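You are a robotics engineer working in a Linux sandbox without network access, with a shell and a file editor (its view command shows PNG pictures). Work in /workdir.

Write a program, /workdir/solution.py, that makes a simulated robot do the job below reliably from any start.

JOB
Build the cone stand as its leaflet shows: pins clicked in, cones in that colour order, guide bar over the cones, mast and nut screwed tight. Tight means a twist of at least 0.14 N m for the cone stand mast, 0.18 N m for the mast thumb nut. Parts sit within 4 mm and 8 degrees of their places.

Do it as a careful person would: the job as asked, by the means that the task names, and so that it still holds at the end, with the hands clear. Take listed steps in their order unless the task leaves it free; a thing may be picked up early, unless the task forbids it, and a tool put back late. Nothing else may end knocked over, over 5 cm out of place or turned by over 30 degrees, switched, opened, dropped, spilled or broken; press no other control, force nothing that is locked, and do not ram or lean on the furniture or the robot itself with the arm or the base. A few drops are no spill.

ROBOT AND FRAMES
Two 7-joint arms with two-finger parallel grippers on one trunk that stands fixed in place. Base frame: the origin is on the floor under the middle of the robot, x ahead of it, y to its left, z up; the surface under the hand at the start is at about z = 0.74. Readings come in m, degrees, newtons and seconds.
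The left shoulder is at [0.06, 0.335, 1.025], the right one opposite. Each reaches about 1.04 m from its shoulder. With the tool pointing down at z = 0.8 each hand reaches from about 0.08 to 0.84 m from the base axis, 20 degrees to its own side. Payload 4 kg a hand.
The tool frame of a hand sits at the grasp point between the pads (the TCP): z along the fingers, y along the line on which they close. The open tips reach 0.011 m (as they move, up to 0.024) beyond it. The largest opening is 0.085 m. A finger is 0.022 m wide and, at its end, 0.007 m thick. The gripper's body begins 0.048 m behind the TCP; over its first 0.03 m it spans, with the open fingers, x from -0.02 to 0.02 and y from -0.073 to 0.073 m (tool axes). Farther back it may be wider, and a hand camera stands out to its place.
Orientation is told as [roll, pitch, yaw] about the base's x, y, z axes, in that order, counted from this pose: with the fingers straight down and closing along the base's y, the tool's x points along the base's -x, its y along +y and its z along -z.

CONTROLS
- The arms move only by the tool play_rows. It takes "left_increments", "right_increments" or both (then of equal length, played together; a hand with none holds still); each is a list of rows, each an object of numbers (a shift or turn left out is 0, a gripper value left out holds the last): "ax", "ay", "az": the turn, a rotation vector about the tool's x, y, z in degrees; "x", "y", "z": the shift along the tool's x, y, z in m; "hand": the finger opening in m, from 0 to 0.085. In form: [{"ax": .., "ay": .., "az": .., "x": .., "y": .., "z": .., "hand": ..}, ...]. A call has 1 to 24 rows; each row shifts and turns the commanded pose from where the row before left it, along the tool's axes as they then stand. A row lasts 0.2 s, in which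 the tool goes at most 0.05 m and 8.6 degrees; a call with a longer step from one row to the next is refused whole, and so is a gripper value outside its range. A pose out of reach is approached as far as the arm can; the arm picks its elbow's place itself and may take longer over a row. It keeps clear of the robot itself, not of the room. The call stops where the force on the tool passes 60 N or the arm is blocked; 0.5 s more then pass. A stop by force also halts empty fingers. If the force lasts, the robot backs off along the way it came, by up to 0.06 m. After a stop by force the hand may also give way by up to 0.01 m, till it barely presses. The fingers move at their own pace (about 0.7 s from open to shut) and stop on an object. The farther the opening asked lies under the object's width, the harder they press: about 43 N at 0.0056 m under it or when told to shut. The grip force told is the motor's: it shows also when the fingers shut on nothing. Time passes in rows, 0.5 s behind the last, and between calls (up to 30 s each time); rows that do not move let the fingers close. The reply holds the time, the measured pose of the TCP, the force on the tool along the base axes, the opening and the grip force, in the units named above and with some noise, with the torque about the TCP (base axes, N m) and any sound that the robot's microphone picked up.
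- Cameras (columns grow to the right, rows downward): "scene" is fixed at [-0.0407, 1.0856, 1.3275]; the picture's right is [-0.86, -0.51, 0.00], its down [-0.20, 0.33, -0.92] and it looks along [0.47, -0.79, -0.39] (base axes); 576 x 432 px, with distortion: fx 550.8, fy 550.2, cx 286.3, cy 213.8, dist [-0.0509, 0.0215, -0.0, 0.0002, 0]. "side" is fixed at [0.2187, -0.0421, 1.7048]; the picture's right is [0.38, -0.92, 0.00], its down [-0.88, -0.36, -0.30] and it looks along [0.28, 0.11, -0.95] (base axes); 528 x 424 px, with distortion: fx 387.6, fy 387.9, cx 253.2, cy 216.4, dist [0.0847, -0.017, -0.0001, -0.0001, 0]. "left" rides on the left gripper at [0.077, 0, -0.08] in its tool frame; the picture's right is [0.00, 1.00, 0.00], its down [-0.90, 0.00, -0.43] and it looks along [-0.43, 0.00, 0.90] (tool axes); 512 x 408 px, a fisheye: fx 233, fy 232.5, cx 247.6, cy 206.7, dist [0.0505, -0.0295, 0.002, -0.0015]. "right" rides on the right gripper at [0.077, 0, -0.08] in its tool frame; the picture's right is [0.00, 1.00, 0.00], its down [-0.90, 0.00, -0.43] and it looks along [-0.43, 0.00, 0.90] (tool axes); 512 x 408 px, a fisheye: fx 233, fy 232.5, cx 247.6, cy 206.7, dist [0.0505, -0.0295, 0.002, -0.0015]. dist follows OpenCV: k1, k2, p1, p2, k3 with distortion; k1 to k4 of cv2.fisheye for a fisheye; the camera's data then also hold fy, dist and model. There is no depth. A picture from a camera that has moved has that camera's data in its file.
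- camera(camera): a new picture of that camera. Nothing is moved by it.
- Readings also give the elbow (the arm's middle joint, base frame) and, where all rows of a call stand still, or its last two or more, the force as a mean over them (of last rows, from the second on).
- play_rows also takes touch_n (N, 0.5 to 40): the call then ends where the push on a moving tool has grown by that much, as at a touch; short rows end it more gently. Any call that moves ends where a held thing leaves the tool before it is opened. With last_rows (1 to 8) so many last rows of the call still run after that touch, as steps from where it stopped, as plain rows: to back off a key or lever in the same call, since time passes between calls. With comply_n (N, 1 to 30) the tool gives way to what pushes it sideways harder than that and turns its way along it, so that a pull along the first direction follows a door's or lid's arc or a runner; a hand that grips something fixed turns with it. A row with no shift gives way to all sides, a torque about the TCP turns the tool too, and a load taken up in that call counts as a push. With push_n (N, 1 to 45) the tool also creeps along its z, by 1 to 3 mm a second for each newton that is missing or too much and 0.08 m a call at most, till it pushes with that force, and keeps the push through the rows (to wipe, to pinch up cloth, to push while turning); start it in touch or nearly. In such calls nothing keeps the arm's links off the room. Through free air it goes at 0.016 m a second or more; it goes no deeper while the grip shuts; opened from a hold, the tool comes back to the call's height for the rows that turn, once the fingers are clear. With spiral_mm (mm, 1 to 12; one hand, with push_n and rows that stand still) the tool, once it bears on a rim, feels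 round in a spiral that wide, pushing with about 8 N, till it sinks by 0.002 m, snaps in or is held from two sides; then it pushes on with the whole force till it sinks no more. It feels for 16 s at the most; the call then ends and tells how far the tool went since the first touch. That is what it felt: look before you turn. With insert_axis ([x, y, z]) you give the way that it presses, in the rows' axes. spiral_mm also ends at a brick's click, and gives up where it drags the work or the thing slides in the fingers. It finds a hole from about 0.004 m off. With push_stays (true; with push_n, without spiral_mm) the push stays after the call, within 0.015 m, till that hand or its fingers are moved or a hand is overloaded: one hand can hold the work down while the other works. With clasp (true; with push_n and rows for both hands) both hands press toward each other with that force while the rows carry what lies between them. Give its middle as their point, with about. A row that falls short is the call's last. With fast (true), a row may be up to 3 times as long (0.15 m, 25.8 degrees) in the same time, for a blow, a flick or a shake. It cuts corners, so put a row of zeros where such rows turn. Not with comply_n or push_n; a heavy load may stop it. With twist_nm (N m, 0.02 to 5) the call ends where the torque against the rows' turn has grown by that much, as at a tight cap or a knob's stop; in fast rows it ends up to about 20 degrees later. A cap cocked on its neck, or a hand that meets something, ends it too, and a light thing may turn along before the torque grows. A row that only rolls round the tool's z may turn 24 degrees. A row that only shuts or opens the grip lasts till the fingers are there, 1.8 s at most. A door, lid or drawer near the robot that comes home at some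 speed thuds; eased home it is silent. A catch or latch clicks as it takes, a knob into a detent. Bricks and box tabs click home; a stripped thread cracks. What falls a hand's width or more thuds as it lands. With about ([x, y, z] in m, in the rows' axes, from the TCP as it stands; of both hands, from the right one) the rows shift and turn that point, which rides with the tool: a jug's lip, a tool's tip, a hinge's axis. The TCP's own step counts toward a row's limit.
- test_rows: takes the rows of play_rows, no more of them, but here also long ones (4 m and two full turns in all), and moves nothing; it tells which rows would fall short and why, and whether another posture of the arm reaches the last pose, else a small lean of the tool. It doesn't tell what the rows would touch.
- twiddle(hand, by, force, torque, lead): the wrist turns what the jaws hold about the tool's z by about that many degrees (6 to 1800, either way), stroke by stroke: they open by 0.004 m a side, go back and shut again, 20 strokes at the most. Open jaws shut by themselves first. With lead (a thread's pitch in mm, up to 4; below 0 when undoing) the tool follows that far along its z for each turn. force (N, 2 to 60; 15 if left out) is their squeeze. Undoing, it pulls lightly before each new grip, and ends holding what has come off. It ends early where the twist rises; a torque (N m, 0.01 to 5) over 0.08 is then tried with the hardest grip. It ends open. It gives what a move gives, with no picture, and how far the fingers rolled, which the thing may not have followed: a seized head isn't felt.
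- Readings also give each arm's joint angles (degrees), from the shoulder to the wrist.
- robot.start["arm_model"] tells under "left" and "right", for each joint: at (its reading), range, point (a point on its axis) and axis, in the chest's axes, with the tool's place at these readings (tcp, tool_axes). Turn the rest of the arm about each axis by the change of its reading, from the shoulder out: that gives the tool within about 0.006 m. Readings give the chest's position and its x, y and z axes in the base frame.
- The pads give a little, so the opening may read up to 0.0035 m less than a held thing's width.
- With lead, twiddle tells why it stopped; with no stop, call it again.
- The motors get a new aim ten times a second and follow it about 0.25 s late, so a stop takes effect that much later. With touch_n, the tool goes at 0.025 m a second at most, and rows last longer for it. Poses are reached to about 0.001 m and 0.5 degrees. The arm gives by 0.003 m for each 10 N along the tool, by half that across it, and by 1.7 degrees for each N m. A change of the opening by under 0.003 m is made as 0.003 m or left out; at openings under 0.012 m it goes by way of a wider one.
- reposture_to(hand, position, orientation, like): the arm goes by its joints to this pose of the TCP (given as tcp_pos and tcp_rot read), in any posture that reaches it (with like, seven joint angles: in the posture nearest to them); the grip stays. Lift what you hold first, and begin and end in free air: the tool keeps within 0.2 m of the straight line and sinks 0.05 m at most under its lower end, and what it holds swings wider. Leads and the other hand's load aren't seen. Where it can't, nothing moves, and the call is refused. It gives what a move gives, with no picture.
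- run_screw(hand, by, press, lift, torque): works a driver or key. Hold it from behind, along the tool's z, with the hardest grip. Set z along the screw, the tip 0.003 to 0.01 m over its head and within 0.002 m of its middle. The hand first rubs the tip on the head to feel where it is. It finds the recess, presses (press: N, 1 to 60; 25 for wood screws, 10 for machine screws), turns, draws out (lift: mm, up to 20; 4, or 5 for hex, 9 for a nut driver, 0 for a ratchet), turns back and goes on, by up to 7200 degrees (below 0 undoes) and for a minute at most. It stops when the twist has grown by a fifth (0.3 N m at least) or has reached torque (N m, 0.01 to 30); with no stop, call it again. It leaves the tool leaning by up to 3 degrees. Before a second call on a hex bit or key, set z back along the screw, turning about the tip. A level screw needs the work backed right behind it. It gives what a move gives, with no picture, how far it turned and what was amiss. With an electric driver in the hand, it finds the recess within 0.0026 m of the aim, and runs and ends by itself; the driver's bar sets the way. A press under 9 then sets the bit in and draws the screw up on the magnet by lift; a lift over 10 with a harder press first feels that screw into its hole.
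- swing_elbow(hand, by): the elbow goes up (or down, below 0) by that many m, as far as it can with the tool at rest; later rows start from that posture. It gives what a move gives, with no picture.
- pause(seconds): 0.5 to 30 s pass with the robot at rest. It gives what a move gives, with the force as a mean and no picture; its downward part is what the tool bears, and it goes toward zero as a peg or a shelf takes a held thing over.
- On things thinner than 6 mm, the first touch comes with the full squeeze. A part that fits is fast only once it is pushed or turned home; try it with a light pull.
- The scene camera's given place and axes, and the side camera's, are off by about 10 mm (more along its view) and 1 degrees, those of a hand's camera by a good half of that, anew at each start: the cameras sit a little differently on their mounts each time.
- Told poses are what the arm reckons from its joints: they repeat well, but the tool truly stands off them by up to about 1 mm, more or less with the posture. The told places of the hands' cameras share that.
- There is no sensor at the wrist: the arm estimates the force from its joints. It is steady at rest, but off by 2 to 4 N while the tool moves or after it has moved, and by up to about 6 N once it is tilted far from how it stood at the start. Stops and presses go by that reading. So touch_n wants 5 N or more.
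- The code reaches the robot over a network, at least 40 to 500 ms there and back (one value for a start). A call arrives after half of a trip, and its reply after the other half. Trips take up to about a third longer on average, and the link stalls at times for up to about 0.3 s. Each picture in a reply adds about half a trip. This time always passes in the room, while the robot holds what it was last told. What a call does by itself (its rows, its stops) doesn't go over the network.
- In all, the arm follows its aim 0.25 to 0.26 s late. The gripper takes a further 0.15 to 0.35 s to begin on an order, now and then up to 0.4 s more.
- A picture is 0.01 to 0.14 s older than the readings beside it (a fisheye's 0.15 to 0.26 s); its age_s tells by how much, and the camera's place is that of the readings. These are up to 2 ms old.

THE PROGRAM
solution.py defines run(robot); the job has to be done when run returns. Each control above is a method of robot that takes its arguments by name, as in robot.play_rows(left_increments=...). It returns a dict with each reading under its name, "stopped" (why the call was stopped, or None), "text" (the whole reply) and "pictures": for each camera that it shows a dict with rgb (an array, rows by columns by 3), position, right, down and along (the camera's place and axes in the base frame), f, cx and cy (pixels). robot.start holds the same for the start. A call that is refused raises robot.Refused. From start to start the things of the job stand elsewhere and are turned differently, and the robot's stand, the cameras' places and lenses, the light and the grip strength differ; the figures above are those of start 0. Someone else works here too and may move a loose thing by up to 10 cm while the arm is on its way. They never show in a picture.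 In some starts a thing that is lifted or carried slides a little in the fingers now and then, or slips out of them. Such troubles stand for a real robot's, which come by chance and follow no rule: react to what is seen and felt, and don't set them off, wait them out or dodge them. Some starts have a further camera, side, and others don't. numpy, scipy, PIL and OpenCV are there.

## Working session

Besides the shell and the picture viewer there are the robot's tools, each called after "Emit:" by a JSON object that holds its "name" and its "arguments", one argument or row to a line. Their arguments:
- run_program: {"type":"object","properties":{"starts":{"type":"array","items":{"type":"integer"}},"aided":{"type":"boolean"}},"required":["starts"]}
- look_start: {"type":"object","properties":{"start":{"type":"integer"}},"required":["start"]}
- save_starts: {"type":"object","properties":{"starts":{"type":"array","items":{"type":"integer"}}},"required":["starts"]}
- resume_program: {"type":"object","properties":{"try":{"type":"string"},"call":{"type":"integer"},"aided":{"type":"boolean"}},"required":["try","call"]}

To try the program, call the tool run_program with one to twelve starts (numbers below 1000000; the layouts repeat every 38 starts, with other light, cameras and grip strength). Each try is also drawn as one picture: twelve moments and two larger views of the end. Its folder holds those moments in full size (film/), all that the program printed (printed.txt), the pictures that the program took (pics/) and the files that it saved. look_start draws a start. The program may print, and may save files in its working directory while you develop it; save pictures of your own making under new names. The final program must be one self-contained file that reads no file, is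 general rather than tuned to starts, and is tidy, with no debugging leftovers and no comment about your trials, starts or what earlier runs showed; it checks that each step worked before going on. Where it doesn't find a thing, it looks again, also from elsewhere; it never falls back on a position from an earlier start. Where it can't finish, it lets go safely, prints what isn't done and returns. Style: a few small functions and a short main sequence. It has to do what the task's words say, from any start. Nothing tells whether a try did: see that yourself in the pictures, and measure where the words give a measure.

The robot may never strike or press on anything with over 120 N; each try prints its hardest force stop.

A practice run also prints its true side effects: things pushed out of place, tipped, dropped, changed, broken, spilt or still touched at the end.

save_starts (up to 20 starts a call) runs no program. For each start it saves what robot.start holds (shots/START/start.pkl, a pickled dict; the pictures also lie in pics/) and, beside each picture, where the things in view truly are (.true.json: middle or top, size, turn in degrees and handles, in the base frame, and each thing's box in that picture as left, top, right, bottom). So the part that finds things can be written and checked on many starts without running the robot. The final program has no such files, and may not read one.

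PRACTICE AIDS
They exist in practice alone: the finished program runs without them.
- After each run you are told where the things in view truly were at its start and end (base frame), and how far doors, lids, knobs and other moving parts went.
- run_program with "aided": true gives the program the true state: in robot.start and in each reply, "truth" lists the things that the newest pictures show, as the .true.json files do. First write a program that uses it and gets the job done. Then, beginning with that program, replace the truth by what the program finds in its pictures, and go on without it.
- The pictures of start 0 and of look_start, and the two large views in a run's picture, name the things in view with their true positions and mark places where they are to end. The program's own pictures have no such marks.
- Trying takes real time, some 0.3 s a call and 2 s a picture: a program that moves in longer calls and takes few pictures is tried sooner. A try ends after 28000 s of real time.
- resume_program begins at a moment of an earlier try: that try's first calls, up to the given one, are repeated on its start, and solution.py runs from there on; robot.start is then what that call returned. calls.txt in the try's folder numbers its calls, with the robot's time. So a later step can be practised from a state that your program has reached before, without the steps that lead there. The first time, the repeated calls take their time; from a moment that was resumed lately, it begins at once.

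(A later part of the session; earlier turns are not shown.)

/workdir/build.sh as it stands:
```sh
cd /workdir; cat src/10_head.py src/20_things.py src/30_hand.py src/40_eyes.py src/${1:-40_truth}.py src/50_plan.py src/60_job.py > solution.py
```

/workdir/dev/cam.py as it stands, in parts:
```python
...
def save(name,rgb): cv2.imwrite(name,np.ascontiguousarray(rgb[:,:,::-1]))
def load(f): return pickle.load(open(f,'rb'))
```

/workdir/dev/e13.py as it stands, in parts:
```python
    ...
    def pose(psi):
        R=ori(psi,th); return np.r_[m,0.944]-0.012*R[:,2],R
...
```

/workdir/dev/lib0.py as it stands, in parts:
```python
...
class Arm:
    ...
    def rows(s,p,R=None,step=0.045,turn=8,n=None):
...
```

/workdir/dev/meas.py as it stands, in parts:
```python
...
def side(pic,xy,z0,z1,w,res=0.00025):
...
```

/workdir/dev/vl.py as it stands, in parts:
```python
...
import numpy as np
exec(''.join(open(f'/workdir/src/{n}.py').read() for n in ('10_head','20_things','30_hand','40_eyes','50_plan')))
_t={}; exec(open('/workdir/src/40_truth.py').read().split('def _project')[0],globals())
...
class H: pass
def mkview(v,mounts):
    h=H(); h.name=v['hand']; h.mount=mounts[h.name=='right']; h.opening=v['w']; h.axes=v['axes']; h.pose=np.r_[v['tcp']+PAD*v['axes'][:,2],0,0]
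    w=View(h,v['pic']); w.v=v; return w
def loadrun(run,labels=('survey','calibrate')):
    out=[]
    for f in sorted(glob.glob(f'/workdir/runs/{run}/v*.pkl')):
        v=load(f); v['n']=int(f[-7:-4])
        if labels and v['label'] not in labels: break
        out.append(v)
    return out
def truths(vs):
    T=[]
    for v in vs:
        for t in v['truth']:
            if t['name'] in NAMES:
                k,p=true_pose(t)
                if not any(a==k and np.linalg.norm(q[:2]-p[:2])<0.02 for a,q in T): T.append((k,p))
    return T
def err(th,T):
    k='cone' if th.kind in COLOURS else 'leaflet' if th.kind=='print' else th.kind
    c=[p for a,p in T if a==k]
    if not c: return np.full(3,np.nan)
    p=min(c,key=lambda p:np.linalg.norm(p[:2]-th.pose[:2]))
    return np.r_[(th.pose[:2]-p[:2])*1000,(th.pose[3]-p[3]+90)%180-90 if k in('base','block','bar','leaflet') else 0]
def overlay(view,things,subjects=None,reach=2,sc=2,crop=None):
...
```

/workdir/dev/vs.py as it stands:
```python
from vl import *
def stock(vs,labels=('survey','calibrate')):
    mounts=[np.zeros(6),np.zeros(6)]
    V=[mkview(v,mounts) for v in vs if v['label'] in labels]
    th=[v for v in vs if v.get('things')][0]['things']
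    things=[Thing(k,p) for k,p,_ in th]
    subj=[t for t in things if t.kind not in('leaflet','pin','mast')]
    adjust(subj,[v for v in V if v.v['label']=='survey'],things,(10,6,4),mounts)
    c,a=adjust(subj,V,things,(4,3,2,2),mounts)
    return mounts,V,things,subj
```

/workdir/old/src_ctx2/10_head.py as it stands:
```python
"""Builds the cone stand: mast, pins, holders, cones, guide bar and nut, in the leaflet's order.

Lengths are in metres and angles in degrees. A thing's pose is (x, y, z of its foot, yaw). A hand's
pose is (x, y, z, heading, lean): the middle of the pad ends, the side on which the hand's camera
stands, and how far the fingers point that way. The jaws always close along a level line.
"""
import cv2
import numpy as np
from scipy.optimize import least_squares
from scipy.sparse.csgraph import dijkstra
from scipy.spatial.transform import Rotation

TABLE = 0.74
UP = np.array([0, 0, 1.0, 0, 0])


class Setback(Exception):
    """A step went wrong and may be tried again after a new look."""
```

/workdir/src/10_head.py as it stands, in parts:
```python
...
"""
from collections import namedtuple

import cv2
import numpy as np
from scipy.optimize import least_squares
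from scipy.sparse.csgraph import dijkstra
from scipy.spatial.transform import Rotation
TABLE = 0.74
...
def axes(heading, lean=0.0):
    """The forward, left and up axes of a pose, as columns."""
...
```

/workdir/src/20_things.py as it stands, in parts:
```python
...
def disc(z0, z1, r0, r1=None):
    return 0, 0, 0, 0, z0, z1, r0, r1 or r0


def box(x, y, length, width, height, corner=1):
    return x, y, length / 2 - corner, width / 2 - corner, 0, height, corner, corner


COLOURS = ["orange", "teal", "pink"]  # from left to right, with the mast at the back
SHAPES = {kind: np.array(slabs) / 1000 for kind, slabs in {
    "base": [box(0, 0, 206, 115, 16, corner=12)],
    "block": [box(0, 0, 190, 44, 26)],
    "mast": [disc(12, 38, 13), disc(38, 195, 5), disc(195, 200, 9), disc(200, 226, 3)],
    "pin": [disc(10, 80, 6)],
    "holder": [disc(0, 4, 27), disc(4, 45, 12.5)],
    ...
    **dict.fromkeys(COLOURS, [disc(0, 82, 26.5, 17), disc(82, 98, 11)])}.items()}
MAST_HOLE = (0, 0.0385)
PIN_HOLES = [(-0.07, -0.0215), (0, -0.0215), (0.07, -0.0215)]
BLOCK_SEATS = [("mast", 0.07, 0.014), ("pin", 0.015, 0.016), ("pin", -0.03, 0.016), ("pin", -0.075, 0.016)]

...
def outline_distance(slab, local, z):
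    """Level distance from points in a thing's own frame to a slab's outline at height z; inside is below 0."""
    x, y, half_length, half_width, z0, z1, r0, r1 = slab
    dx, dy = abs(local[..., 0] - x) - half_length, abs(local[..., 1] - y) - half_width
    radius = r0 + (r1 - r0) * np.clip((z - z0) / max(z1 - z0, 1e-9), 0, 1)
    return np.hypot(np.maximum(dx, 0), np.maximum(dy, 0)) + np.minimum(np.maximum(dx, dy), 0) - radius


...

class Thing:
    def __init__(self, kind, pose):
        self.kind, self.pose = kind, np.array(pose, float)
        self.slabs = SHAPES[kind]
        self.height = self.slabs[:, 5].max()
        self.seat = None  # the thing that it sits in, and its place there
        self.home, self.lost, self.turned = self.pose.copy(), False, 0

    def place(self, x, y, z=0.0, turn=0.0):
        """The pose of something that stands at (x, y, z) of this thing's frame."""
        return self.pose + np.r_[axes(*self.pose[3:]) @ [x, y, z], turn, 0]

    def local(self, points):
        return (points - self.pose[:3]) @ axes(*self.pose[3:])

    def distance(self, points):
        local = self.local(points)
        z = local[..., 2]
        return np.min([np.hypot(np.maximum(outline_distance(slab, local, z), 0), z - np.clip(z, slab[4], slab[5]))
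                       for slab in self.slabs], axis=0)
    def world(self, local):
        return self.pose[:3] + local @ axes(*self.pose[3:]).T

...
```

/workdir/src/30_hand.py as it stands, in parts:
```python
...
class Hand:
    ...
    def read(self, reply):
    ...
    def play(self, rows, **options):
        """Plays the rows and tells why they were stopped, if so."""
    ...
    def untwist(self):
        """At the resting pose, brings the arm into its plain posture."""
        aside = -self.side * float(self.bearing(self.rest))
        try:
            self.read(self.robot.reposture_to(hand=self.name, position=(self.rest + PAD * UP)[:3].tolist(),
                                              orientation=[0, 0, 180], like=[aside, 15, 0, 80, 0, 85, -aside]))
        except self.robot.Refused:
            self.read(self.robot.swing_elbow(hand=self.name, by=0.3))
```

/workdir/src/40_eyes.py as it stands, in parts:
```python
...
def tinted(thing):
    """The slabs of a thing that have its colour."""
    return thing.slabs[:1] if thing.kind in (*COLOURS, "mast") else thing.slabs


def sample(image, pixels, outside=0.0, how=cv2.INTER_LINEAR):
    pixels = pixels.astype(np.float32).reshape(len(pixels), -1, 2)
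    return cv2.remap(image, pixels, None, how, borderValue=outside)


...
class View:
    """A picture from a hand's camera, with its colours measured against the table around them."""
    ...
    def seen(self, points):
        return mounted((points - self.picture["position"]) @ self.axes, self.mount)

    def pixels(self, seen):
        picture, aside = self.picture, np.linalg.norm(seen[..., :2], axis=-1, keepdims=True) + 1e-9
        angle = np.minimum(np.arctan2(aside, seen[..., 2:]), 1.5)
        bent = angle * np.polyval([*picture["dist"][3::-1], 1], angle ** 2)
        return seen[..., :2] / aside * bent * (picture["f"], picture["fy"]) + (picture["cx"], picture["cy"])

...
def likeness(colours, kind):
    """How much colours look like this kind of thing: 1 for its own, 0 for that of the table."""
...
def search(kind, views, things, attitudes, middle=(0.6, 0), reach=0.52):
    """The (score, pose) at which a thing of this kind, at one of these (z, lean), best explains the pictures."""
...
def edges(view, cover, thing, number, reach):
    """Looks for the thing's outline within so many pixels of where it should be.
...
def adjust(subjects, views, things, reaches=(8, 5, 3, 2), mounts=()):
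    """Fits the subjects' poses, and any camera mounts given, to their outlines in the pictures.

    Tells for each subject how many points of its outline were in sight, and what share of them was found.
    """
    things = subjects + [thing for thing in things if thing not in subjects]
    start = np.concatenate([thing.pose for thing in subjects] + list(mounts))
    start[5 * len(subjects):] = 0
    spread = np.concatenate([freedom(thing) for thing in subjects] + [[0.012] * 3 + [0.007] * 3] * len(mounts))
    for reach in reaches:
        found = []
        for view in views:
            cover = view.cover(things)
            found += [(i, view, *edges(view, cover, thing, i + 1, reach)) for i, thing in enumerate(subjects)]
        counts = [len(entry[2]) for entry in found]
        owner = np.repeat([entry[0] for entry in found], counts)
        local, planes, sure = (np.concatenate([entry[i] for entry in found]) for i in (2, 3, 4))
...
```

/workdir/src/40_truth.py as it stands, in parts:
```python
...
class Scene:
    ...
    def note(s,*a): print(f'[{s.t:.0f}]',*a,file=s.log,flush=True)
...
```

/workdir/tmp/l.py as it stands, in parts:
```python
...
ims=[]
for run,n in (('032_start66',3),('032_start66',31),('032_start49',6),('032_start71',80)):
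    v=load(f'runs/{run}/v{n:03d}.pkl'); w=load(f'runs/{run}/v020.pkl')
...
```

View /workdir/tmp/a.png

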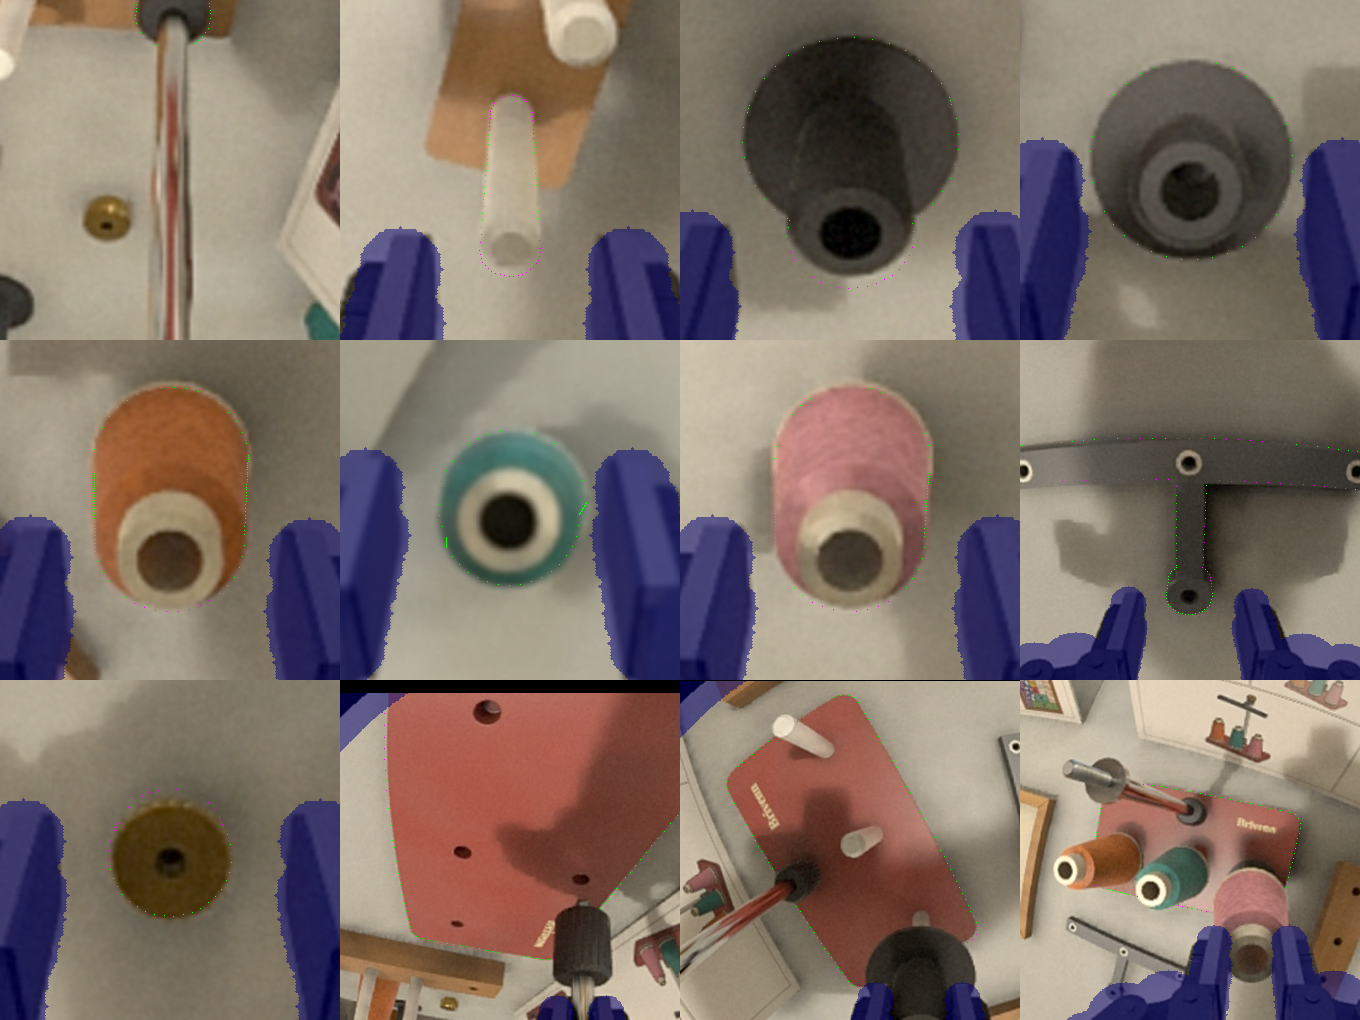

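```bash
cd /workdir/dev; cat > shapefit.py <<'E'
from vs import *
import scipy.sparse as sp
SHAPES['holder'][1,7]=0.0105
SHAPES['teal']=SHAPES['pink']=SHAPES['orange']
SHAPES['orange'][0,4:]=(.004,.082,.025,.017)
D=[]
for run in ['032_start49','032_start71','032_start66','029_start46','029_start54']:
    vs=loadrun(run,None); mounts,V,things,subj=stock(vs); homes=[t.pose.copy() for t in things]
    items=[(w,things,subj) for w in V]
    for v in vs:
        if v['label'].startswith('confirm') and v['held'] is None:
            now=[things[i] if np.linalg.norm(p[:3]-homes[i][:3])<0.004 else Thing(k,p) for i,(k,p,_) in enumerate(v['things'])]
            if len(items)<52: items.append((mkview(v,mounts),now,[t for t in now if t in things and t.kind not in('leaflet',) and np.linalg.norm(t.pose[:2]-v['pose'][:2])<0.16]))
    for w,*_ in items: w.d=np.zeros(3); w.p0=w.picture['position'].copy()
    D.append((mounts,things,items))
for it,reach in enumerate((4,3,2,2)):
    idx={}; rows=[];cols=[];vals=[];miss=[];W=[];n=0; tag=[]
    def col(key): return idx.setdefault(key,len(idx))
    for ri,(mounts,things,items) in enumerate(D):
        for vi,(w,now,subj) in enumerate(items):
            cover=w.cover(now)
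            for t in subj:
                P,N,S=edges(w,cover,t,now.index(t)+1,reach)
                if len(P)<5: continue
                X=w.seen(t.world(P)); d=np.linalg.norm(X,axis=1); m=(N*X).sum(1)/d; G=N/d[:,None]; Gw=G@w.axes.T; Gl=Gw@axes(*t.pose[3:]); r=np.arange(n,n+len(P)); n+=len(P)
                def add(key,val,sel=slice(None)): rows.append(r[sel]); cols.append(np.full(len(r[sel]),col(key))); vals.append(val[sel])
                k='orange' if t.kind in COLOURS else t.kind; ti=things.index(t)
                add(('p',ri,ti,0),Gw[:,0]); add(('p',ri,ti,1),Gw[:,1]); add(('p',ri,ti,3),np.radians(Gl[:,1]*P[:,0]-Gl[:,0]*P[:,1]))
                C=np.cross(X,G)
                for j in range(3): add(('m',ri,int(w.name=='right'),j),C[:,j]); add(('m',ri,int(w.name=='right'),3+j),G[:,j]); add(('v',ri,vi,j),-Gw[:,j])
                sl=tinted(t); si=np.argmin([abs(outline_distance(s,P,P[:,2]))+abs(P[:,2]-np.clip(P[:,2],s[4],s[5])) for s in sl],0)
                for j,s in enumerate(sl):
                    sel=si==j; f=(P[:,2]-s[4])/(s[5]-s[4]); q=P[:,:2]-s[:2]; way=q-np.clip(q,-s[2:4],s[2:4]); way/=np.linalg.norm(way,axis=1,keepdims=True)+1e-9; g=(way*Gl[:,:2]).sum(1)
                    add(('s',k,j,4),(1-f)*Gl[:,2],sel); add(('s',k,j,5),f*Gl[:,2],sel); add(('s',k,j,6),(1-f)*g,sel); add(('s',k,j,7),f*g,sel)
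                    if s[2:4].any():
                        add(('s',k,j,2),np.sign(q[:,0])*Gl[:,0],sel); add(('s',k,j,3),np.sign(q[:,1])*Gl[:,1],sel)
                        if j: add(('s',k,j,0),Gl[:,0],sel)
                miss.append(m); W.append(S*np.minimum(1,(0.25/d)**2)); tag+=[k]*len(P)
    J=sp.csr_matrix((np.concatenate(vals),(np.concatenate(rows),np.concatenate(cols)))); m=np.concatenate(miss); W=np.concatenate(W); tag=np.array(tag)
    sig=np.array([{'p':10 if k[3]==3 else .01,'m':.01,'v':.0002,'s':.001}[k[0]] for k in idx]); cur=np.array([D[k[1]][2][k[2]][0].d[k[3]] if k[0]=='v' else 0 for k in idx]); x=np.zeros(len(idx))
    for sc in (reach,reach/2,reach/4,reach/4):
        w_=W/(1+((m+J@x)/sc)**2); A=(J.T@sp.diags(w_)@J).toarray()+np.diag(sig**-2.); x=np.linalg.solve(A,-J.T@(w_*m)-cur/sig**2)
    for k,i in idx.items():
        if k[0]=='p': D[k[1]][1][k[2]].pose[k[3]]+=x[i]
        if k[0]=='m': D[k[1]][0][k[2]][k[3]]+=x[i]
        if k[0]=='s': SHAPES[k[1]][k[2],k[3]]+=x[i]
        if k[0]=='v': w=D[k[1]][2][k[2]][0]; w.d[k[3]]+=x[i]; w.picture['position']=w.p0+w.d
    e=m+J@x; print(it,{str(k):round(float(np.median(abs(e[(tag==k)&(W>.3)]))),2) for k in set(tag)},flush=True)
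for k in ('base','block','holder','orange','bar','nut','pin','mast'): print(k,(tinted(Thing(k,np.zeros(5)))*1000).round(1).tolist())
for mounts,things,items in D: print((np.array(mounts)*[57,57,57,1e3,1e3,1e3]).round(2).tolist(),'view sd',(np.std([w.d for w,*_ in items],0)*1e3).round(2))
E
timeout 570 python shapefit.py
```

```text
0 {'base': 0.23, 'holder': 0.28, 'bar': 0.21, 'block': 0.26, 'pin': 0.2, 'orange': 0.27, 'mast': 0.2, 'nut': 0.52}
1 {'base': 0.23, 'holder': 0.27, 'bar': 0.2, 'block': 0.26, 'pin': 0.17, 'orange': 0.28, 'mast': 0.19, 'nut': 0.5}
2 {'base': 0.24, 'holder': 0.27, 'bar': 0.19, 'block': 0.25, 'pin': 0.17, 'orange': 0.27, 'mast': 0.17, 'nut': 0.48}
3 {'base': 0.24, 'holder': 0.28, 'bar': 0.18, 'block': 0.25, 'pin': 0.16, 'orange': 0.27, 'mast': 0.17, 'nut': 0.48}
base [[0.0, 0.0, 90.3, 44.6, 4.9, 16.1, 12.4, 12.9]]
block [[0.0, 0.0, 89.9, 17.0, 2.3, 24.8, 4.9, 5.2]]
holder [[0.0, 0.0, 0.0, 0.0, 1.6, 5.0, 26.3, 26.5], [0.0, 0.0, 0.0, 0.0, 4.1, 41.7, 12.1, 12.3]]
orange [[0.0, 0.0, 0.0, 0.0, 4.7, 82.7, 25.4, 16.6]]
bar [[0.0, 0.0, 0.0, 0.0, 1.5, 11.2, 10.8, 10.7], [29.7, 0.0, 28.8, 5.2, 1.6, 9.3, 1.4, 0.9], [60.0, 0.0, 7.2, 79.0, -0.3, 9.0, 1.2, 0.9]]
nut [[0.0, 0.0, 0.0, 0.0, 4.6, 14.8, 11.1, 11.6]]
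pin [[0.0, 0.0, 0.0, 0.0, 11.4, 78.3, 6.5, 6.3]]
mast [[0.0, 0.0, 0.0, 0.0, 11.8, 38.4, 11.7, 12.2]]
[[0.28, -0.01, 0.07, -0.45, -1.26, 3.02], [-0.16, 0.06, -0.3, -3.56, 0.78, 8.93]] view sd [0.23 0.12 0.08]
[[-0.05, -0.19, -0.53, -2.55, 0.36, -0.5], [-0.05, 0.51, -0.59, 2.35, -3.73, -0.73]] view sd [0.17 0.13 0.08]
[[0.14, -0.56, 0.36, -4.72, -0.32, 5.79], [-0.46, -0.36, -0.85, -1.64, 0.73, 20.78]] view sd [0.12 0.14 0.06]
[[0.34, 0.09, -0.52, -1.5, -3.7, 14.97], [0.58, 0.05, 0.38, -0.92, -4.36, -2.66]] view sd [0.18 0.16 0.05]
[[-0.52, -0.36, 0.33, -0.24, -5.46, -8.38], [0.06, -0.02, -0.2, 0.27, -3.57, -21.67]] view sd [0.25 0.11 0.09]
```

```bash
cd /workdir; python - <<'E'
p='src/20_things.py'; s=open(p).read()
a=s.index('def box'); b=s.index('MAST_HOLE =')
s=s[:a]+'''def box(x, y, length, width, z0, z1, corner=1):
    return x, y, length / 2 - corner, width / 2 - corner, z0, z1, corner, corner


COLOURS = ["orange", "teal", "pink"]  # from left to right, with the mast at the back
SHAPES = {kind: np.array(slabs) / 1000 for kind, slabs in {
    "base": [box(0, 0, 206, 114.5, 4.5, 16, corner=12.5)],
    "block": [box(0, 0, 190, 44, 2, 25, corner=5)],
    "mast": [disc(12, 38, 12), disc(38, 195, 5), disc(195, 200, 9), disc(200, 226, 3)],
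    "pin": [disc(10, 79, 6.3), disc(0, 10, 4)],
    "holder": [disc(1, 5, 26.5), disc(5, 42, 12.3), disc(42, 45, 10)],
    "bar": [disc(1, 11.5, 10.7), box(30, 0, 60, 12.6, 1, 9), box(60, 0, 16.4, 160, 0, 9)],
    "nut": [disc(4, 15, 11.6)],
    "leaflet": [box(70 + 9 * step, 220, 140 - 18 * step, 880, 38 * step, 38 * step + 38) for step in range(7)],
    "print": [box(35, -95, 70, 120, 0, 1, corner=6), box(205, 145, 24, 86, 0, 1)],  # the leaflet's dark red pictures
    **dict.fromkeys(COLOURS, [disc(4.5, 82.5, 25.4, 16.6), disc(0, 4.5, 26.5), disc(82.5, 98, 13, 11)])}.items()}
'''+s[b:]
open(p,'w').write(s)
p='src/40_eyes.py'; s=open(p).read()
s=s.replace("[[0.012] * 3 + [0.007] * 3]","[[0.012] * 3 + [0.005, 0.005, 0.015]]")
open(p,'w').write(s)
E
cd dev; cat > v3.py <<'E'
from vs import *
ims=[]
def crop(v,P,r=0.03,S=220):
    w=mkview(v,[np.zeros(6)]*2); X=w.seen(P); u=w.pixels(X); h=r/np.linalg.norm(X)*233
    im=cv2.warpAffine(v['pic']['rgb'],np.array([[2*h/S,0,u[0]-h],[0,2*h/S,u[1]-h]]),(S,S),flags=cv2.INTER_CUBIC|cv2.WARP_INVERSE_MAP)
    return (255*(im/255.)**.7).astype(np.uint8)
if __name__=='__main__':
  for run,ns in (('032_start49',(19,101,103,105,106,107,111)),('032_start66',(18,19,28,29))):
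    for n in ns:
        v=load(f'/workdir/runs/{run}/v{n:03d}.pkl'); P=[np.array(t['centre']) for t in v['truth'] if 'nut' in t['name']]
        if P: ims.append(crop(v,P[0]))
  for n in (32,34,36,38):
    v=load(f'/workdir/runs/032_start66/v{n:03d}.pkl'); ims.append(crop(v,np.array([.635,.016,.746]),.055))
  while len(ims)%5: ims.append(ims[0]*0)
  save('/workdir/tmp/a.png',np.vstack([np.hstack(ims[i:i+5]) for i in range(0,len(ims),5)]))
E
python v3.py
```

```text
(no output)
```

View /workdir/tmp/a.png

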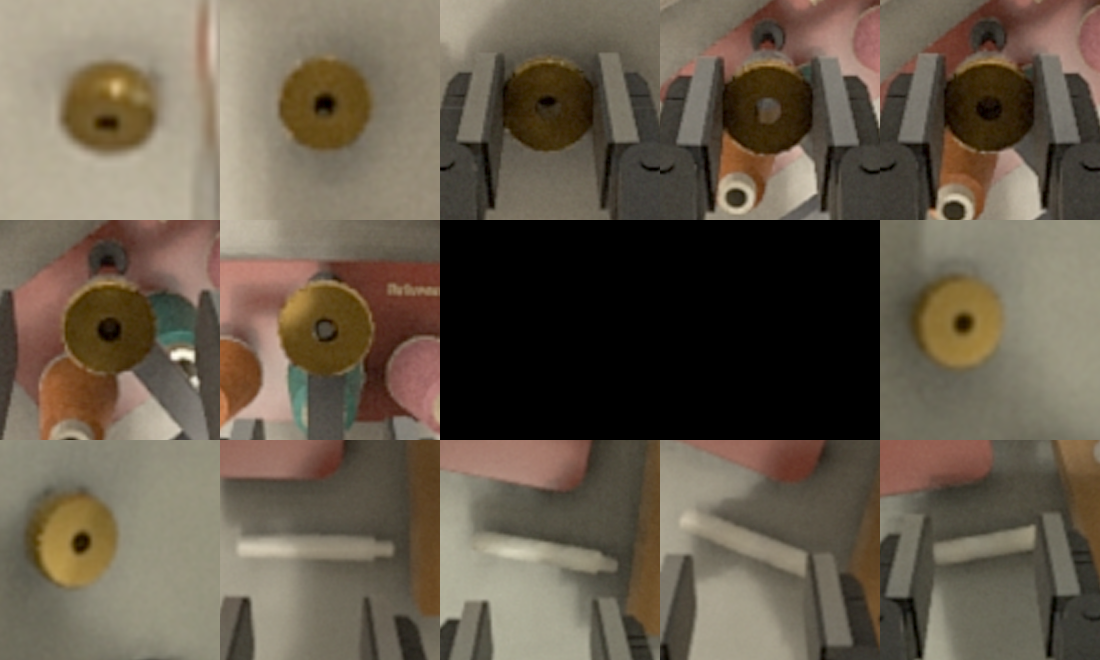

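```bash
cd /workdir/dev; cat > v4.py <<'E'
from vs import *
import vl
vl.freedom=lambda t:(0.03,0.03,1e-5,10,10)
for run in ['032_start49','032_start71','032_start66','029_start46','029_start54']:
    vl.freedom=lambda t:(0.03,0.03,1e-5,10,10 if t.kind=='print' else 1e-3)
    vs=loadrun(run,None); mounts,V,things,subj=stock(vs); L=[t for t in things if t.kind=='leaflet'][0]; rest=[t for t in things if t is not L]
    p=Thing('print',L.place(0.015,-0.004)+[0,0,0,0,63.2]); c,a=adjust([p],V,rest,(10,8,6,4,3,2,2)); print(run,(L.local(p.pose[:3])*1000).round(1),p.pose[3]-L.pose[3],p.pose[4],c,a)
    if run=='032_start66': save('/workdir/tmp/a.png',np.hstack([overlay(V[i],[p]+rest,[p],sc=2,crop=(p.world(np.array([.12,0,0])),260)) for i in (3,6)]))
E
python v4.py
```

```text
032_start49 [21.3 -7.7  0. ] -2.104387738588338 66.91581857752509 [905] [0.383]
032_start71 [15.7 -7.8  0. ] -2.787041993848902 64.27304860172245 [984] [0.391]
032_start66 [25.9 -6.   0. ] -3.4601576321116454 68.8905231434359 [911] [0.383]
029_start46 [ 18.3 -10.4   0. ] -1.9154394203624043 63.96327862078025 [783] [0.383]
029_start54 [20.1 -7.5  0. ] -3.4034641539021115 66.10469653645823 [696] [0.362]
```

View /workdir/tmp/a.png

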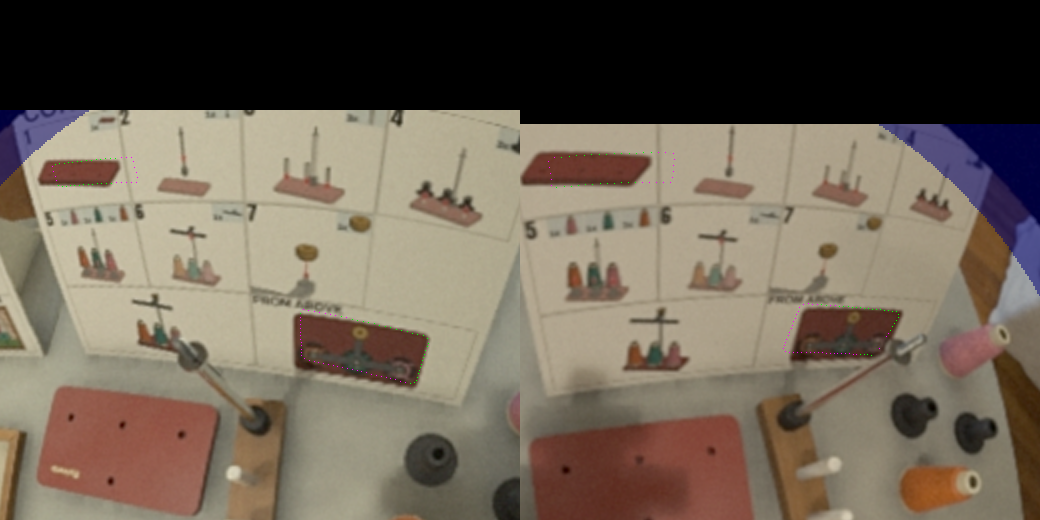

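```bash
cd /workdir/dev; cat > v5.py <<'E'
from vs import *
ims=[]
for run in ['032_start49','032_start71']:
    vs=loadrun(run,None); mounts,V,things,subj=stock(vs); L=[t for t in things if t.kind=='leaflet'][0]
    cov=[w.cover([t for t in things if t is not L])[...,0] for w in V]
    def rect(d,lean,res,rng=(0.01,0.22,0.19)):
        p=Thing('print',L.place(d,0)+[0,0,0,0,lean]); X,Y=np.meshgrid(np.arange(rng[1],rng[0],-res),np.arange(rng[2],-rng[2],-res),indexing='ij'); P=p.world(np.dstack([X,Y,0*X])); I=[];M=[]
        for w,c in zip(V[:10],cov):
            px=w.pixels(w.seen(P)); ok=(sample(c,px,9,0)<P[...,2])&(p.local(w.picture['position'])[2]>0.12); I.append(sample(w.colours,px)); M.append(ok)
        I=np.array(I); M=np.array(M)[...,None]; m=(I*M).sum(0)/(M.sum(0)+1e-6); return m,(((I-m)**2)*M).sum()/M.sum()
    r=sorted((rect(d,l,.003)[1],round(d,3),l) for d in np.arange(-.004,.03,.003) for l in np.arange(59,70,1.5)); print(run,r[:3])
    m=rect(r[0][1],r[0][2],.001,(-0.02,0.30,0.25))[0]; g=m[...,2]-(m[...,0]-m[...,1])/3; im=np.clip(np.exp(np.dstack([g+m[...,0],g,g-m[...,1]]))*190,0,255).astype(np.uint8)
    im[::50,::4]=(0,0,255); im[::4,::50]=(0,0,255); ims.append(im)
save('/workdir/tmp/a.png',cv2.resize(np.hstack(ims),None,fx=1.4,fy=1.4))
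E
python v5.py
```

```text
032_start49 [(np.float64(0.031069984795161005), np.float64(-0.004), np.float64(59.0)), (np.float64(0.03115417478621247), np.float64(-0.001), np.float64(60.5)), (np.float64(0.03180327153382042), np.float64(-0.004), np.float64(60.5))]
032_start71 [(np.float64(0.011772854258410072), np.float64(-0.001), np.float64(60.5)), (np.float64(0.012472709189072168), np.float64(-0.004), np.float64(59.0)), (np.float64(0.0133597225053955), np.float64(-0.004), np.float64(60.5))]
```

View /workdir/tmp/a.png

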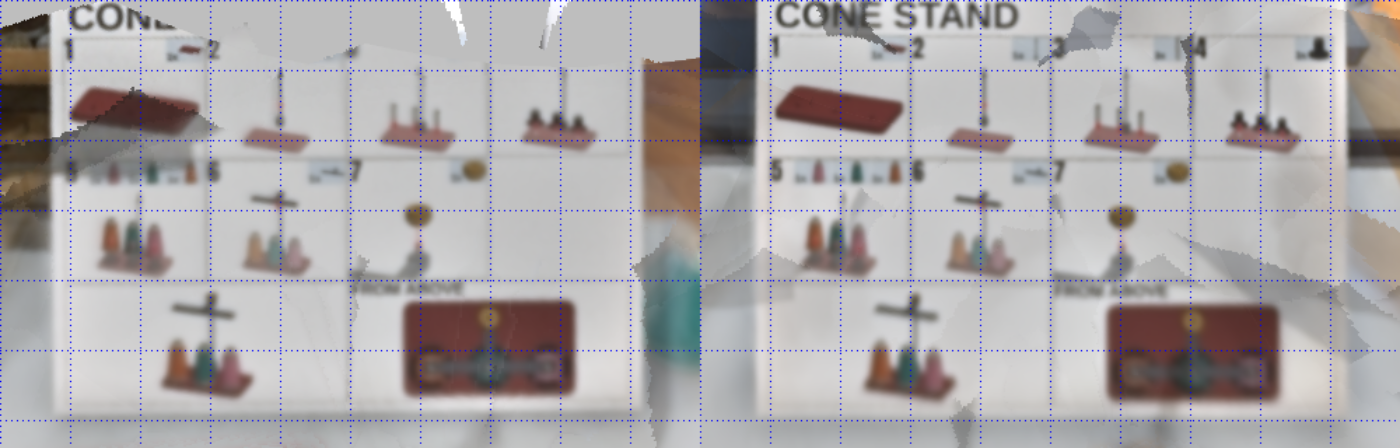

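```bash
cd /workdir; python - <<'E'
p='src/20_things.py'; s=open(p).read()
s=s.replace("[box(70 + 9 * step, 220, 140 - 18 * step, 880, 38 * step, 38 * step + 38) for step in range(7)]","[box(96 + 11 * step, 220, 196 - 22 * step, 880, 38 * step, 38 * step + 38) for step in range(7)]")
s=s.replace("[box(35, -95, 70, 120, 0, 1, corner=6), box(205, 145, 24, 86, 0, 1)]","[box(48, -102, 68, 123, 0, 1, corner=6), box(222, 150, 24, 86, 0, 1)]")
s=s.replace('''BLOCK_SEATS = [("mast", 0.07, 0.014), ("pin", 0.015, 0.016), ("pin", -0.03, 0.016), ("pin", -0.075, 0.016)]''',
'''BLOCK_SEATS = {"mast": [(0.07, 0, 0.014)], "pin": [(0.015, 0, 0.016), (-0.03, 0, 0.016), (-0.075, 0, 0.016)]}
LEAFLET_LEAN = 60.3
DRAWN_CONES = [(0.043, 0.121, 0), (0.042, 0.101, 0), (0.038, 0.083, 0)]  # on the leaflet, in the order of PIN_HOLES

# The height of the foot and the lean of a part that lies on its side.
LYING = {"mast": (0.012, 91), "pin": (0.006, 90), "holder": (0.026, 110.5), "nut": (0.0125, 90),
         **dict.fromkeys(COLOURS, (0.0263, 96.6))}''')
s=s.replace('COLOURS = ["orange", "teal", "pink"]  # from left to right, with the mast at the back','COLOURS = ["orange", "teal", "pink"]')
open(p,'w').write(s)
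E
cat > src/45_scene.py <<'E'
def glance(views, points, measure):
    """The mean of a measure of the colours that the pictures show at each of the points."""
    total, count = 0, 1e-6
    for view in views:
        pixels = view.pixels(view.seen(points))
        visible = sample(view.blind, pixels, 1)[:, 0] == 0
        total, count = total + visible * measure(sample(view.colours, pixels)[:, 0]), count + visible
    return total / count


class Scene:
    """What is known of the things on the table."""

    def __init__(self, robot, hands):
        self.robot, self.mounts = robot, [hand.mount for hand in hands]
        self.things = [Thing(kind) for kind in ("base", "block", "leaflet", *COLOURS, *["holder"] * 3, "bar", "nut")]
        self.base, self.block, self.leaflet = self.things[:3]
        self.things += [Thing(kind, seat=(self.block, seat)) for kind, seats in BLOCK_SEATS.items() for seat in seats]
        self.cone_order = None

    def look(self, hand):
        hand.play([{}])
        return View(hand, self.robot.camera(camera=hand.name)["pictures"][hand.name])

    def known(self, but=None):
        return [thing for thing in self.things if thing is not but and not thing.root().lost]

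    def loose(self):
        return [thing for thing in self.known(but=self.leaflet) if not thing.seat and not thing.held]

    def settle(self):
        for thing in self.things:
            if thing.seat:
                thing.pose = thing.seat[0].place(*thing.seat[1])

    def candidate(self, kind, views, attitudes):
        """The pose of the likeliest thing of this kind that isn't known yet; None if the pictures show none."""
        known, tried = self.known(), []
        for _ in range(4):
            score, pose = search(kind, views, known + [thing for _, thing in tried], attitudes)
            thing = Thing(kind, pose)
            count, share = adjust([thing], views, known, (8, 5, 3, 2))
            tried.append((score * share[0], thing))
            self.note("   candidate", kind, round(score, 2), count, share, thing.pose)  # dev
            if tried[-1][0] > 0.15:
                break
        merit, thing = max(tried, key=lambda entry: entry[0])
        return thing.pose if merit > 0.04 else None

    def read_leaflet(self, views):
        pose = self.candidate("print", views, [(TABLE, LEAFLET_LEAN)])
        if pose is None:
            return None
        spots = Thing("print", pose).world(np.array(DRAWN_CONES))
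        like = {colour: glance(views, spots, lambda colours: likeness(colours, colour)) for colour in COLOURS}
        self.note("   order", like)  # dev
        self.cone_order = max(permutations(COLOURS), key=lambda order: sum(like[colour][i] for i, colour in enumerate(order)))
        return pose * [1, 1, 1, 1, 0]

    def right_way_round(self, thing, views):
        """Tells the ends of the base by its holes and those of the block by the mast's dark foot."""
        marks = np.array([(*hole, 0.016) for hole in (MAST_HOLE, *PIN_HOLES)] if thing is self.base else [(0.07, 0, 0.04)])
        light = [glance(views, thing.world(marks * [way, way, 1]), lambda colours: colours[:, 2]).mean() for way in (1, -1)]
        self.note("   ends", thing.kind, light)  # dev
        thing.pose[3] += 180 * (light[1] < light[0])

    def locate(self, thing, views):
        attitudes = [(TABLE, 0)]
        if thing.home is not None and thing.kind in LYING:
            z, lean = LYING[thing.kind]
            attitudes = attitudes * (thing.kind not in BLOCK_SEATS) + [(TABLE + z, lean)]
        pose = self.read_leaflet(views) if thing is self.leaflet else self.candidate(thing.kind, views, attitudes)
        if pose is None:
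            return
        before, thing.pose, thing.lost = thing.pose, pose, False
        if thing is self.base:
            adjust([thing], views, self.known(), (12, 8, 5, 3), self.mounts)
        if thing in (self.base, self.block) and thing.home is None:
            self.right_way_round(thing, views)
        elif thing in (self.base, self.block):
            thing.pose[3] = before[3] + (pose[3] - before[3] + 90) % 180 - 90
        if thing.home is None:
            thing.home = thing.pose.copy()
        self.settle()

    def take_stock(self, views):
        """Finds whatever is not where it was, and tells what couldn't be found."""
        loose = self.loose()
        if loose:
            for thing, count, share in zip(loose, *adjust(loose, views, self.known(), (3, 2))):
                thing.lost = share < 0.25
        for thing in self.things:
            if thing.lost and not thing.seat:
                self.locate(thing, views)
        return [thing for thing in self.things if thing.lost and not thing.seat]

    def calibrate(self, views):
        adjust(self.loose(), views, self.known(), (4, 3, 2, 2), self.mounts)
        self.settle()
E
python - <<'E'
p='/workdir/src/20_things.py'; s=open(p).read()
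a=s.index('class Thing:'); b=s.index('    def place')
s=s[:a]+'''class Thing:
    def __init__(self, kind, pose=None, seat=None):
        self.kind, self.slabs, self.height = kind, SHAPES[kind], SHAPES[kind][:, 5].max()
        self.pose = np.array(np.zeros(5) if pose is None else pose, float)
        self.seat = seat  # the thing that it sits in, and its place there
        self.home = None  # where it was first found
        self.lost, self.held, self.turned = pose is None and not seat, False, 0

    def root(self):
        return self.seat[0] if self.seat else self

'''+s[b:]
open(p,'w').write(s)
p='/workdir/src/10_head.py'; s=open(p).read()
s=s.replace("from collections import namedtuple\n","from collections import namedtuple\nfrom itertools import permutations\n").replace("from scipy.optimize import least_squares\n",""); open(p,'w').write(s)
p='/workdir/dev/vl.py'; s=open(p).read()
s=s.replace("'40_eyes','50_plan'","'40_eyes','45_scene','50_plan'"); open(p,'w').write(s)
E
cd dev; cat > v6.py <<'E'
from vl import *
for run in sys.argv[1:]:
    vs=loadrun(run); T=truths(vs); hs=[H(),H()]
    for h in hs: h.mount=np.zeros(6)
    S=Scene(None,hs); log=[]; S.note=lambda *a:log.append(a); t0=time.time()
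    V=[mkview(v,S.mounts) for v in vs]; SV=[w for w in V if w.v['label']=='survey']
    miss=S.take_stock(SV)
    out=[]
    for a in log:
        if 'cand' in a[0]: out.append(f'{a[1][:3]}:{a[2]:.2f}/{a[4][0]:.2f}')
        if 'ends' in a[0]: out.append(f'ends {abs(a[2][0]-a[2][1]):.2f}')
        if 'order' in a[0]: r=sorted((sum(a[1][c][i] for i,c in enumerate(o)) for o in permutations(COLOURS)))[::-1]; out.append(f'[{S.cone_order==tuple(COLOURS)} {r[0]:.2f} {r[1]:.2f}]')
    print(run,[t.kind for t in miss],' '.join(out),f'{time.time()-t0:.0f}s')
    E=lambda:' '.join(f'{np.hypot(*err(t,T)[:2]):.1f}' for t in S.known())+' yaw '+str([float(err(t,T)[2].round(1)) for t in S.things[:3]])
    S.calibrate(SV); m0=np.array(S.mounts); print('    ',E())
    if len(V)>len(SV): S.calibrate(V); print('    ',E(),'dm',((np.array(S.mounts)-m0)*[57,57,57,1e3,1e3,1e3]).round(1).tolist())
    b=[p for k,p in T if k=='base'][0]
    if abs((S.base.pose[3]-b[3]+180)%360-180)>20: print('BASE FLIPPED')
E
(python v6.py 032_start49 032_start66 032_start71 029_start46 029_start54 > ../tmp/o1 2>&1 & python v6.py 020_start5 020_start11 020_start15 020_start20 020_start33 > ../tmp/o2 2>&1; wait; cat ../tmp/o1 ../tmp/o2)
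```

```text
032_start49 [] bas:0.63/0.43 ends 0.74 blo:0.48/0.74 ends 1.03 pri:0.40/0.65 [True 1.59 0.68] ora:0.39/0.80 tea:0.43/0.59 pin:0.41/0.85 hol:0.43/0.74 hol:0.40/0.64 hol:0.39/0.72 bar:0.26/0.32 bar:0.27/0.25 bar:0.25/0.09 bar:0.27/0.18 nut:0.55/0.77 17s
     1.4 0.9 1.1 1.1 2.9 0.9 0.2 2.0 1.1 900.6 2.1 1.1 0.8 1.1 1.4 yaw [-0.3, 0.5, 0.4]
     0.7 0.6 1.1 1.3 4.5 0.6 0.4 1.4 1.0 903.6 2.4 0.7 0.6 0.8 1.1 yaw [-0.1, 0.4, 0.4] dm [[0.1, -0.0, -0.1, 0.5, 1.2, 0.1], [0.1, -0.0, -0.1, 0.4, 0.7, 0.2]]
032_start66 [] bas:0.51/0.17 bas:0.21/0.08 bas:0.11/0.08 bas:0.10/0.08 ends 0.72 blo:0.48/0.79 ends 1.00 pri:0.42/0.72 [True 2.01 0.75] ora:0.35/0.83 tea:0.39/0.71 pin:0.39/0.92 hol:0.39/0.76 hol:0.37/0.68 hol:0.40/0.48 bar:0.27/0.73 nut:0.55/0.74 15s
     1.2 1.2 1.4 0.8 1.7 1.6 0.3 2.0 1.9 1.0 1.1 1.2 1.3 1.3 1.4 yaw [0.1, -0.3, 0.4]
     0.8 0.7 1.4 0.4 1.4 1.0 0.5 1.1 1.1 0.6 1.0 0.9 0.7 0.8 0.9 yaw [0.3, -0.3, 0.4] dm [[0.0, -0.0, 0.0, 0.3, 0.1, 0.5], [0.1, -0.0, 0.1, 0.4, 0.3, 0.4]]
032_start71 [] bas:0.59/0.46 ends 0.76 blo:0.45/0.75 ends 0.97 pri:0.46/0.62 [True 2.07 0.85] ora:0.37/0.76 tea:0.36/0.78 pin:0.38/0.90 hol:0.38/0.65 hol:0.37/0.45 hol:0.37/0.46 bar:0.28/0.73 nut:0.46/0.69 12s
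     0.5 1.0 2.7 1.9 1.0 0.9 1.9 2.0 2.0 0.4 0.4 0.5 1.0 1.1 0.4 yaw [0.3, -0.2, 1.1]
     0.4 0.9 2.7 1.6 0.7 0.9 1.7 1.9 1.9 0.3 0.3 0.5 0.8 1.1 0.6 yaw [0.4, -0.1, 1.1] dm [[0.0, -0.1, -0.0, 0.5, 0.1, 0.8], [0.1, -0.1, -0.0, 1.5, 1.0, 1.0]]
029_start46 [] bas:0.54/0.27 bas:0.21/0.05 bas:0.10/0.09 bas:0.10/0.16 ends 0.89 blo:0.42/0.79 ends 1.34 pri:0.43/0.73 [True 1.94 0.79] ora:0.38/0.85 tea:0.35/0.78 pin:0.32/0.86 hol:0.40/0.80 hol:0.38/0.74 hol:0.38/0.79 bar:0.26/0.66 nut:0.55/0.80 12s
     1.3 1.5 1.6 1.5 2.2 2.0 1.9 1.8 1.3 1.8 1.8 1.5 1.7 2.1 1.5 yaw [-0.4, 0.2, 0.5]
     0.8 1.6 1.6 1.2 1.7 1.8 1.8 1.8 1.0 1.3 2.1 1.5 1.8 2.2 1.6 yaw [-0.1, 0.3, 0.5] dm [[0.1, -0.1, 0.1, 1.0, 0.9, 1.0], [0.1, -0.0, -0.0, 0.8, 1.3, 0.7]]
029_start54 [] bas:0.54/0.32 ends 0.87 blo:0.48/0.73 ends 0.99 pri:0.43/0.64 [True 2.03 0.81] ora:0.29/0.43 ora:0.21/0.17 ora:0.13/0.11 ora:0.15/0.14 tea:0.38/0.75 pin:0.42/0.87 hol:0.40/0.82 hol:0.39/0.85 hol:0.37/0.77 bar:0.26/0.69 nut:0.47/0.68 12s
     0.3 0.5 1.7 2.1 1.0 1.3 0.9 1.3 1.8 1.3 1.5 0.5 0.9 0.6 0.4 yaw [0.1, -0.4, 0.1]
     0.4 0.5 1.7 1.7 0.9 1.1 1.4 1.4 1.3 1.5 1.7 0.6 0.9 0.6 0.4 yaw [0.2, -0.3, 0.1] dm [[-0.1, -0.1, -0.0, 0.7, -0.6, 1.1], [0.1, -0.1, -0.0, 1.3, 1.3, 0.7]]
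020_start5 [] bas:0.59/0.35 ends 0.67 blo:0.47/0.66 ends 1.08 pri:0.42/0.55 [True 1.59 0.66] ora:0.34/0.67 tea:0.38/0.61 pin:0.38/0.77 hol:0.38/0.56 hol:0.37/0.39 hol:0.37/0.65 hol:0.37/0.39 hol:0.37/0.50 bar:0.24/0.25 bar:0.24/0.23 bar:0.25/0.14 bar:0.24/0.57 nut:0.47/0.67 16s
     1.6 0.5 1.4 0.7 0.8 1.1 0.5 1.1 0.2 1.4 1.0 1.2 0.5 0.5 0.5 yaw [-0.2, 0.0, 0.1]
     1.0 0.5 1.4 0.9 0.6 0.8 0.7 0.9 0.3 1.1 1.2 0.8 0.5 0.5 0.5 yaw [-0.0, 0.2, 0.1] dm [[-0.1, -0.1, 0.0, 1.1, -0.5, 0.5], [0.0, -0.0, 0.0, 0.2, -0.0, 0.5]]
020_start11 [] bas:0.60/0.66 ends 0.84 blo:0.45/0.70 ends 1.20 pri:0.42/0.72 [True 1.81 0.72] ora:0.37/0.63 tea:0.42/0.60 pin:0.38/0.70 hol:0.41/0.61 hol:0.40/0.64 hol:0.36/0.62 bar:0.28/0.67 nut:0.54/0.76 10s
     1.1 1.1 2.8 0.8 2.9 1.5 1.5 0.6 1.3 0.6 1.1 1.0 1.1 0.8 0.6 yaw [-0.5, 0.5, 0.5]
     1.4 1.5 2.8 1.0 1.9 1.2 1.4 1.1 1.5 0.9 0.5 1.3 1.6 1.4 1.3 yaw [-0.2, 0.6, 0.5] dm [[0.1, 0.2, -0.1, -1.6, 0.8, -0.7], [-0.0, 0.0, -0.0, 0.0, -0.3, -0.7]]
020_start15 [] bas:0.59/0.40 ends 0.84 blo:0.41/0.68 ends 1.28 pri:0.41/0.82 [True 1.96 0.79] ora:0.36/0.83 tea:0.39/0.72 pin:0.39/0.84 hol:0.38/0.76 hol:0.37/0.74 hol:0.36/0.65 bar:0.27/0.27 bar:0.26/0.64 nut:0.55/0.76 12s
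     1.6 1.8 0.1 2.0 2.3 2.1 2.0 1.4 2.4 0.4 2.4 2.4 2.6 2.2 1.9 yaw [-0.1, -0.0, -0.3]
     0.7 1.1 0.1 1.4 1.8 2.1 1.7 1.0 2.3 0.4 2.1 1.8 1.9 1.5 1.2 yaw [-0.2, -0.0, -0.3] dm [[0.1, -0.1, 0.0, 0.7, 0.6, 0.4], [0.0, -0.0, 0.0, 0.4, 0.2, 2.0]]
020_start20 [] bas:0.56/0.49 ends 0.70 blo:0.46/0.62 ends 1.26 pri:0.44/0.68 [True 1.20 0.53] ora:0.42/0.58 tea:0.37/0.63 pin:0.42/0.74 hol:0.40/0.73 hol:0.38/0.68 hol:0.36/0.73 bar:0.31/0.77 nut:0.54/0.78 9s
     2.1 2.2 5.6 2.2 2.2 2.0 2.9 2.2 2.8 1.4 1.7 2.7 2.1 2.4 1.8 yaw [0.1, -0.6, 0.1]
     1.3 1.8 5.6 1.5 2.1 1.8 2.5 1.8 2.6 1.6 2.8 2.3 1.8 2.1 1.5 yaw [0.5, -0.6, 0.1] dm [[0.5, -0.0, -0.0, 1.1, 3.5, -3.0], [0.0, 0.0, 0.0, -0.0, 0.2, 0.2]]
020_start33 [] bas:0.54/0.44 ends 0.87 blo:0.43/0.76 ends 0.92 pri:0.45/0.60 [True 1.70 0.79] ora:0.36/0.85 tea:0.38/0.81 pin:0.40/0.91 hol:0.38/0.69 hol:0.37/0.70 hol:0.42/0.54 bar:0.28/0.71 nut:0.42/0.56 9s
     0.2 1.0 2.5 2.4 1.5 1.1 2.1 2.3 2.3 0.4 1.6 0.8 0.9 1.2 0.7 yaw [0.3, -0.2, 1.0]
     0.2 0.6 2.5 2.3 1.3 1.3 2.1 2.8 2.8 0.6 1.7 0.6 0.4 1.0 0.8 yaw [0.3, 0.0, 1.0] dm [[-0.0, -0.0, 0.0, 0.1, -0.3, 1.0], [-0.0, -0.0, -0.0, 0.5, -0.3, -0.1]]
```

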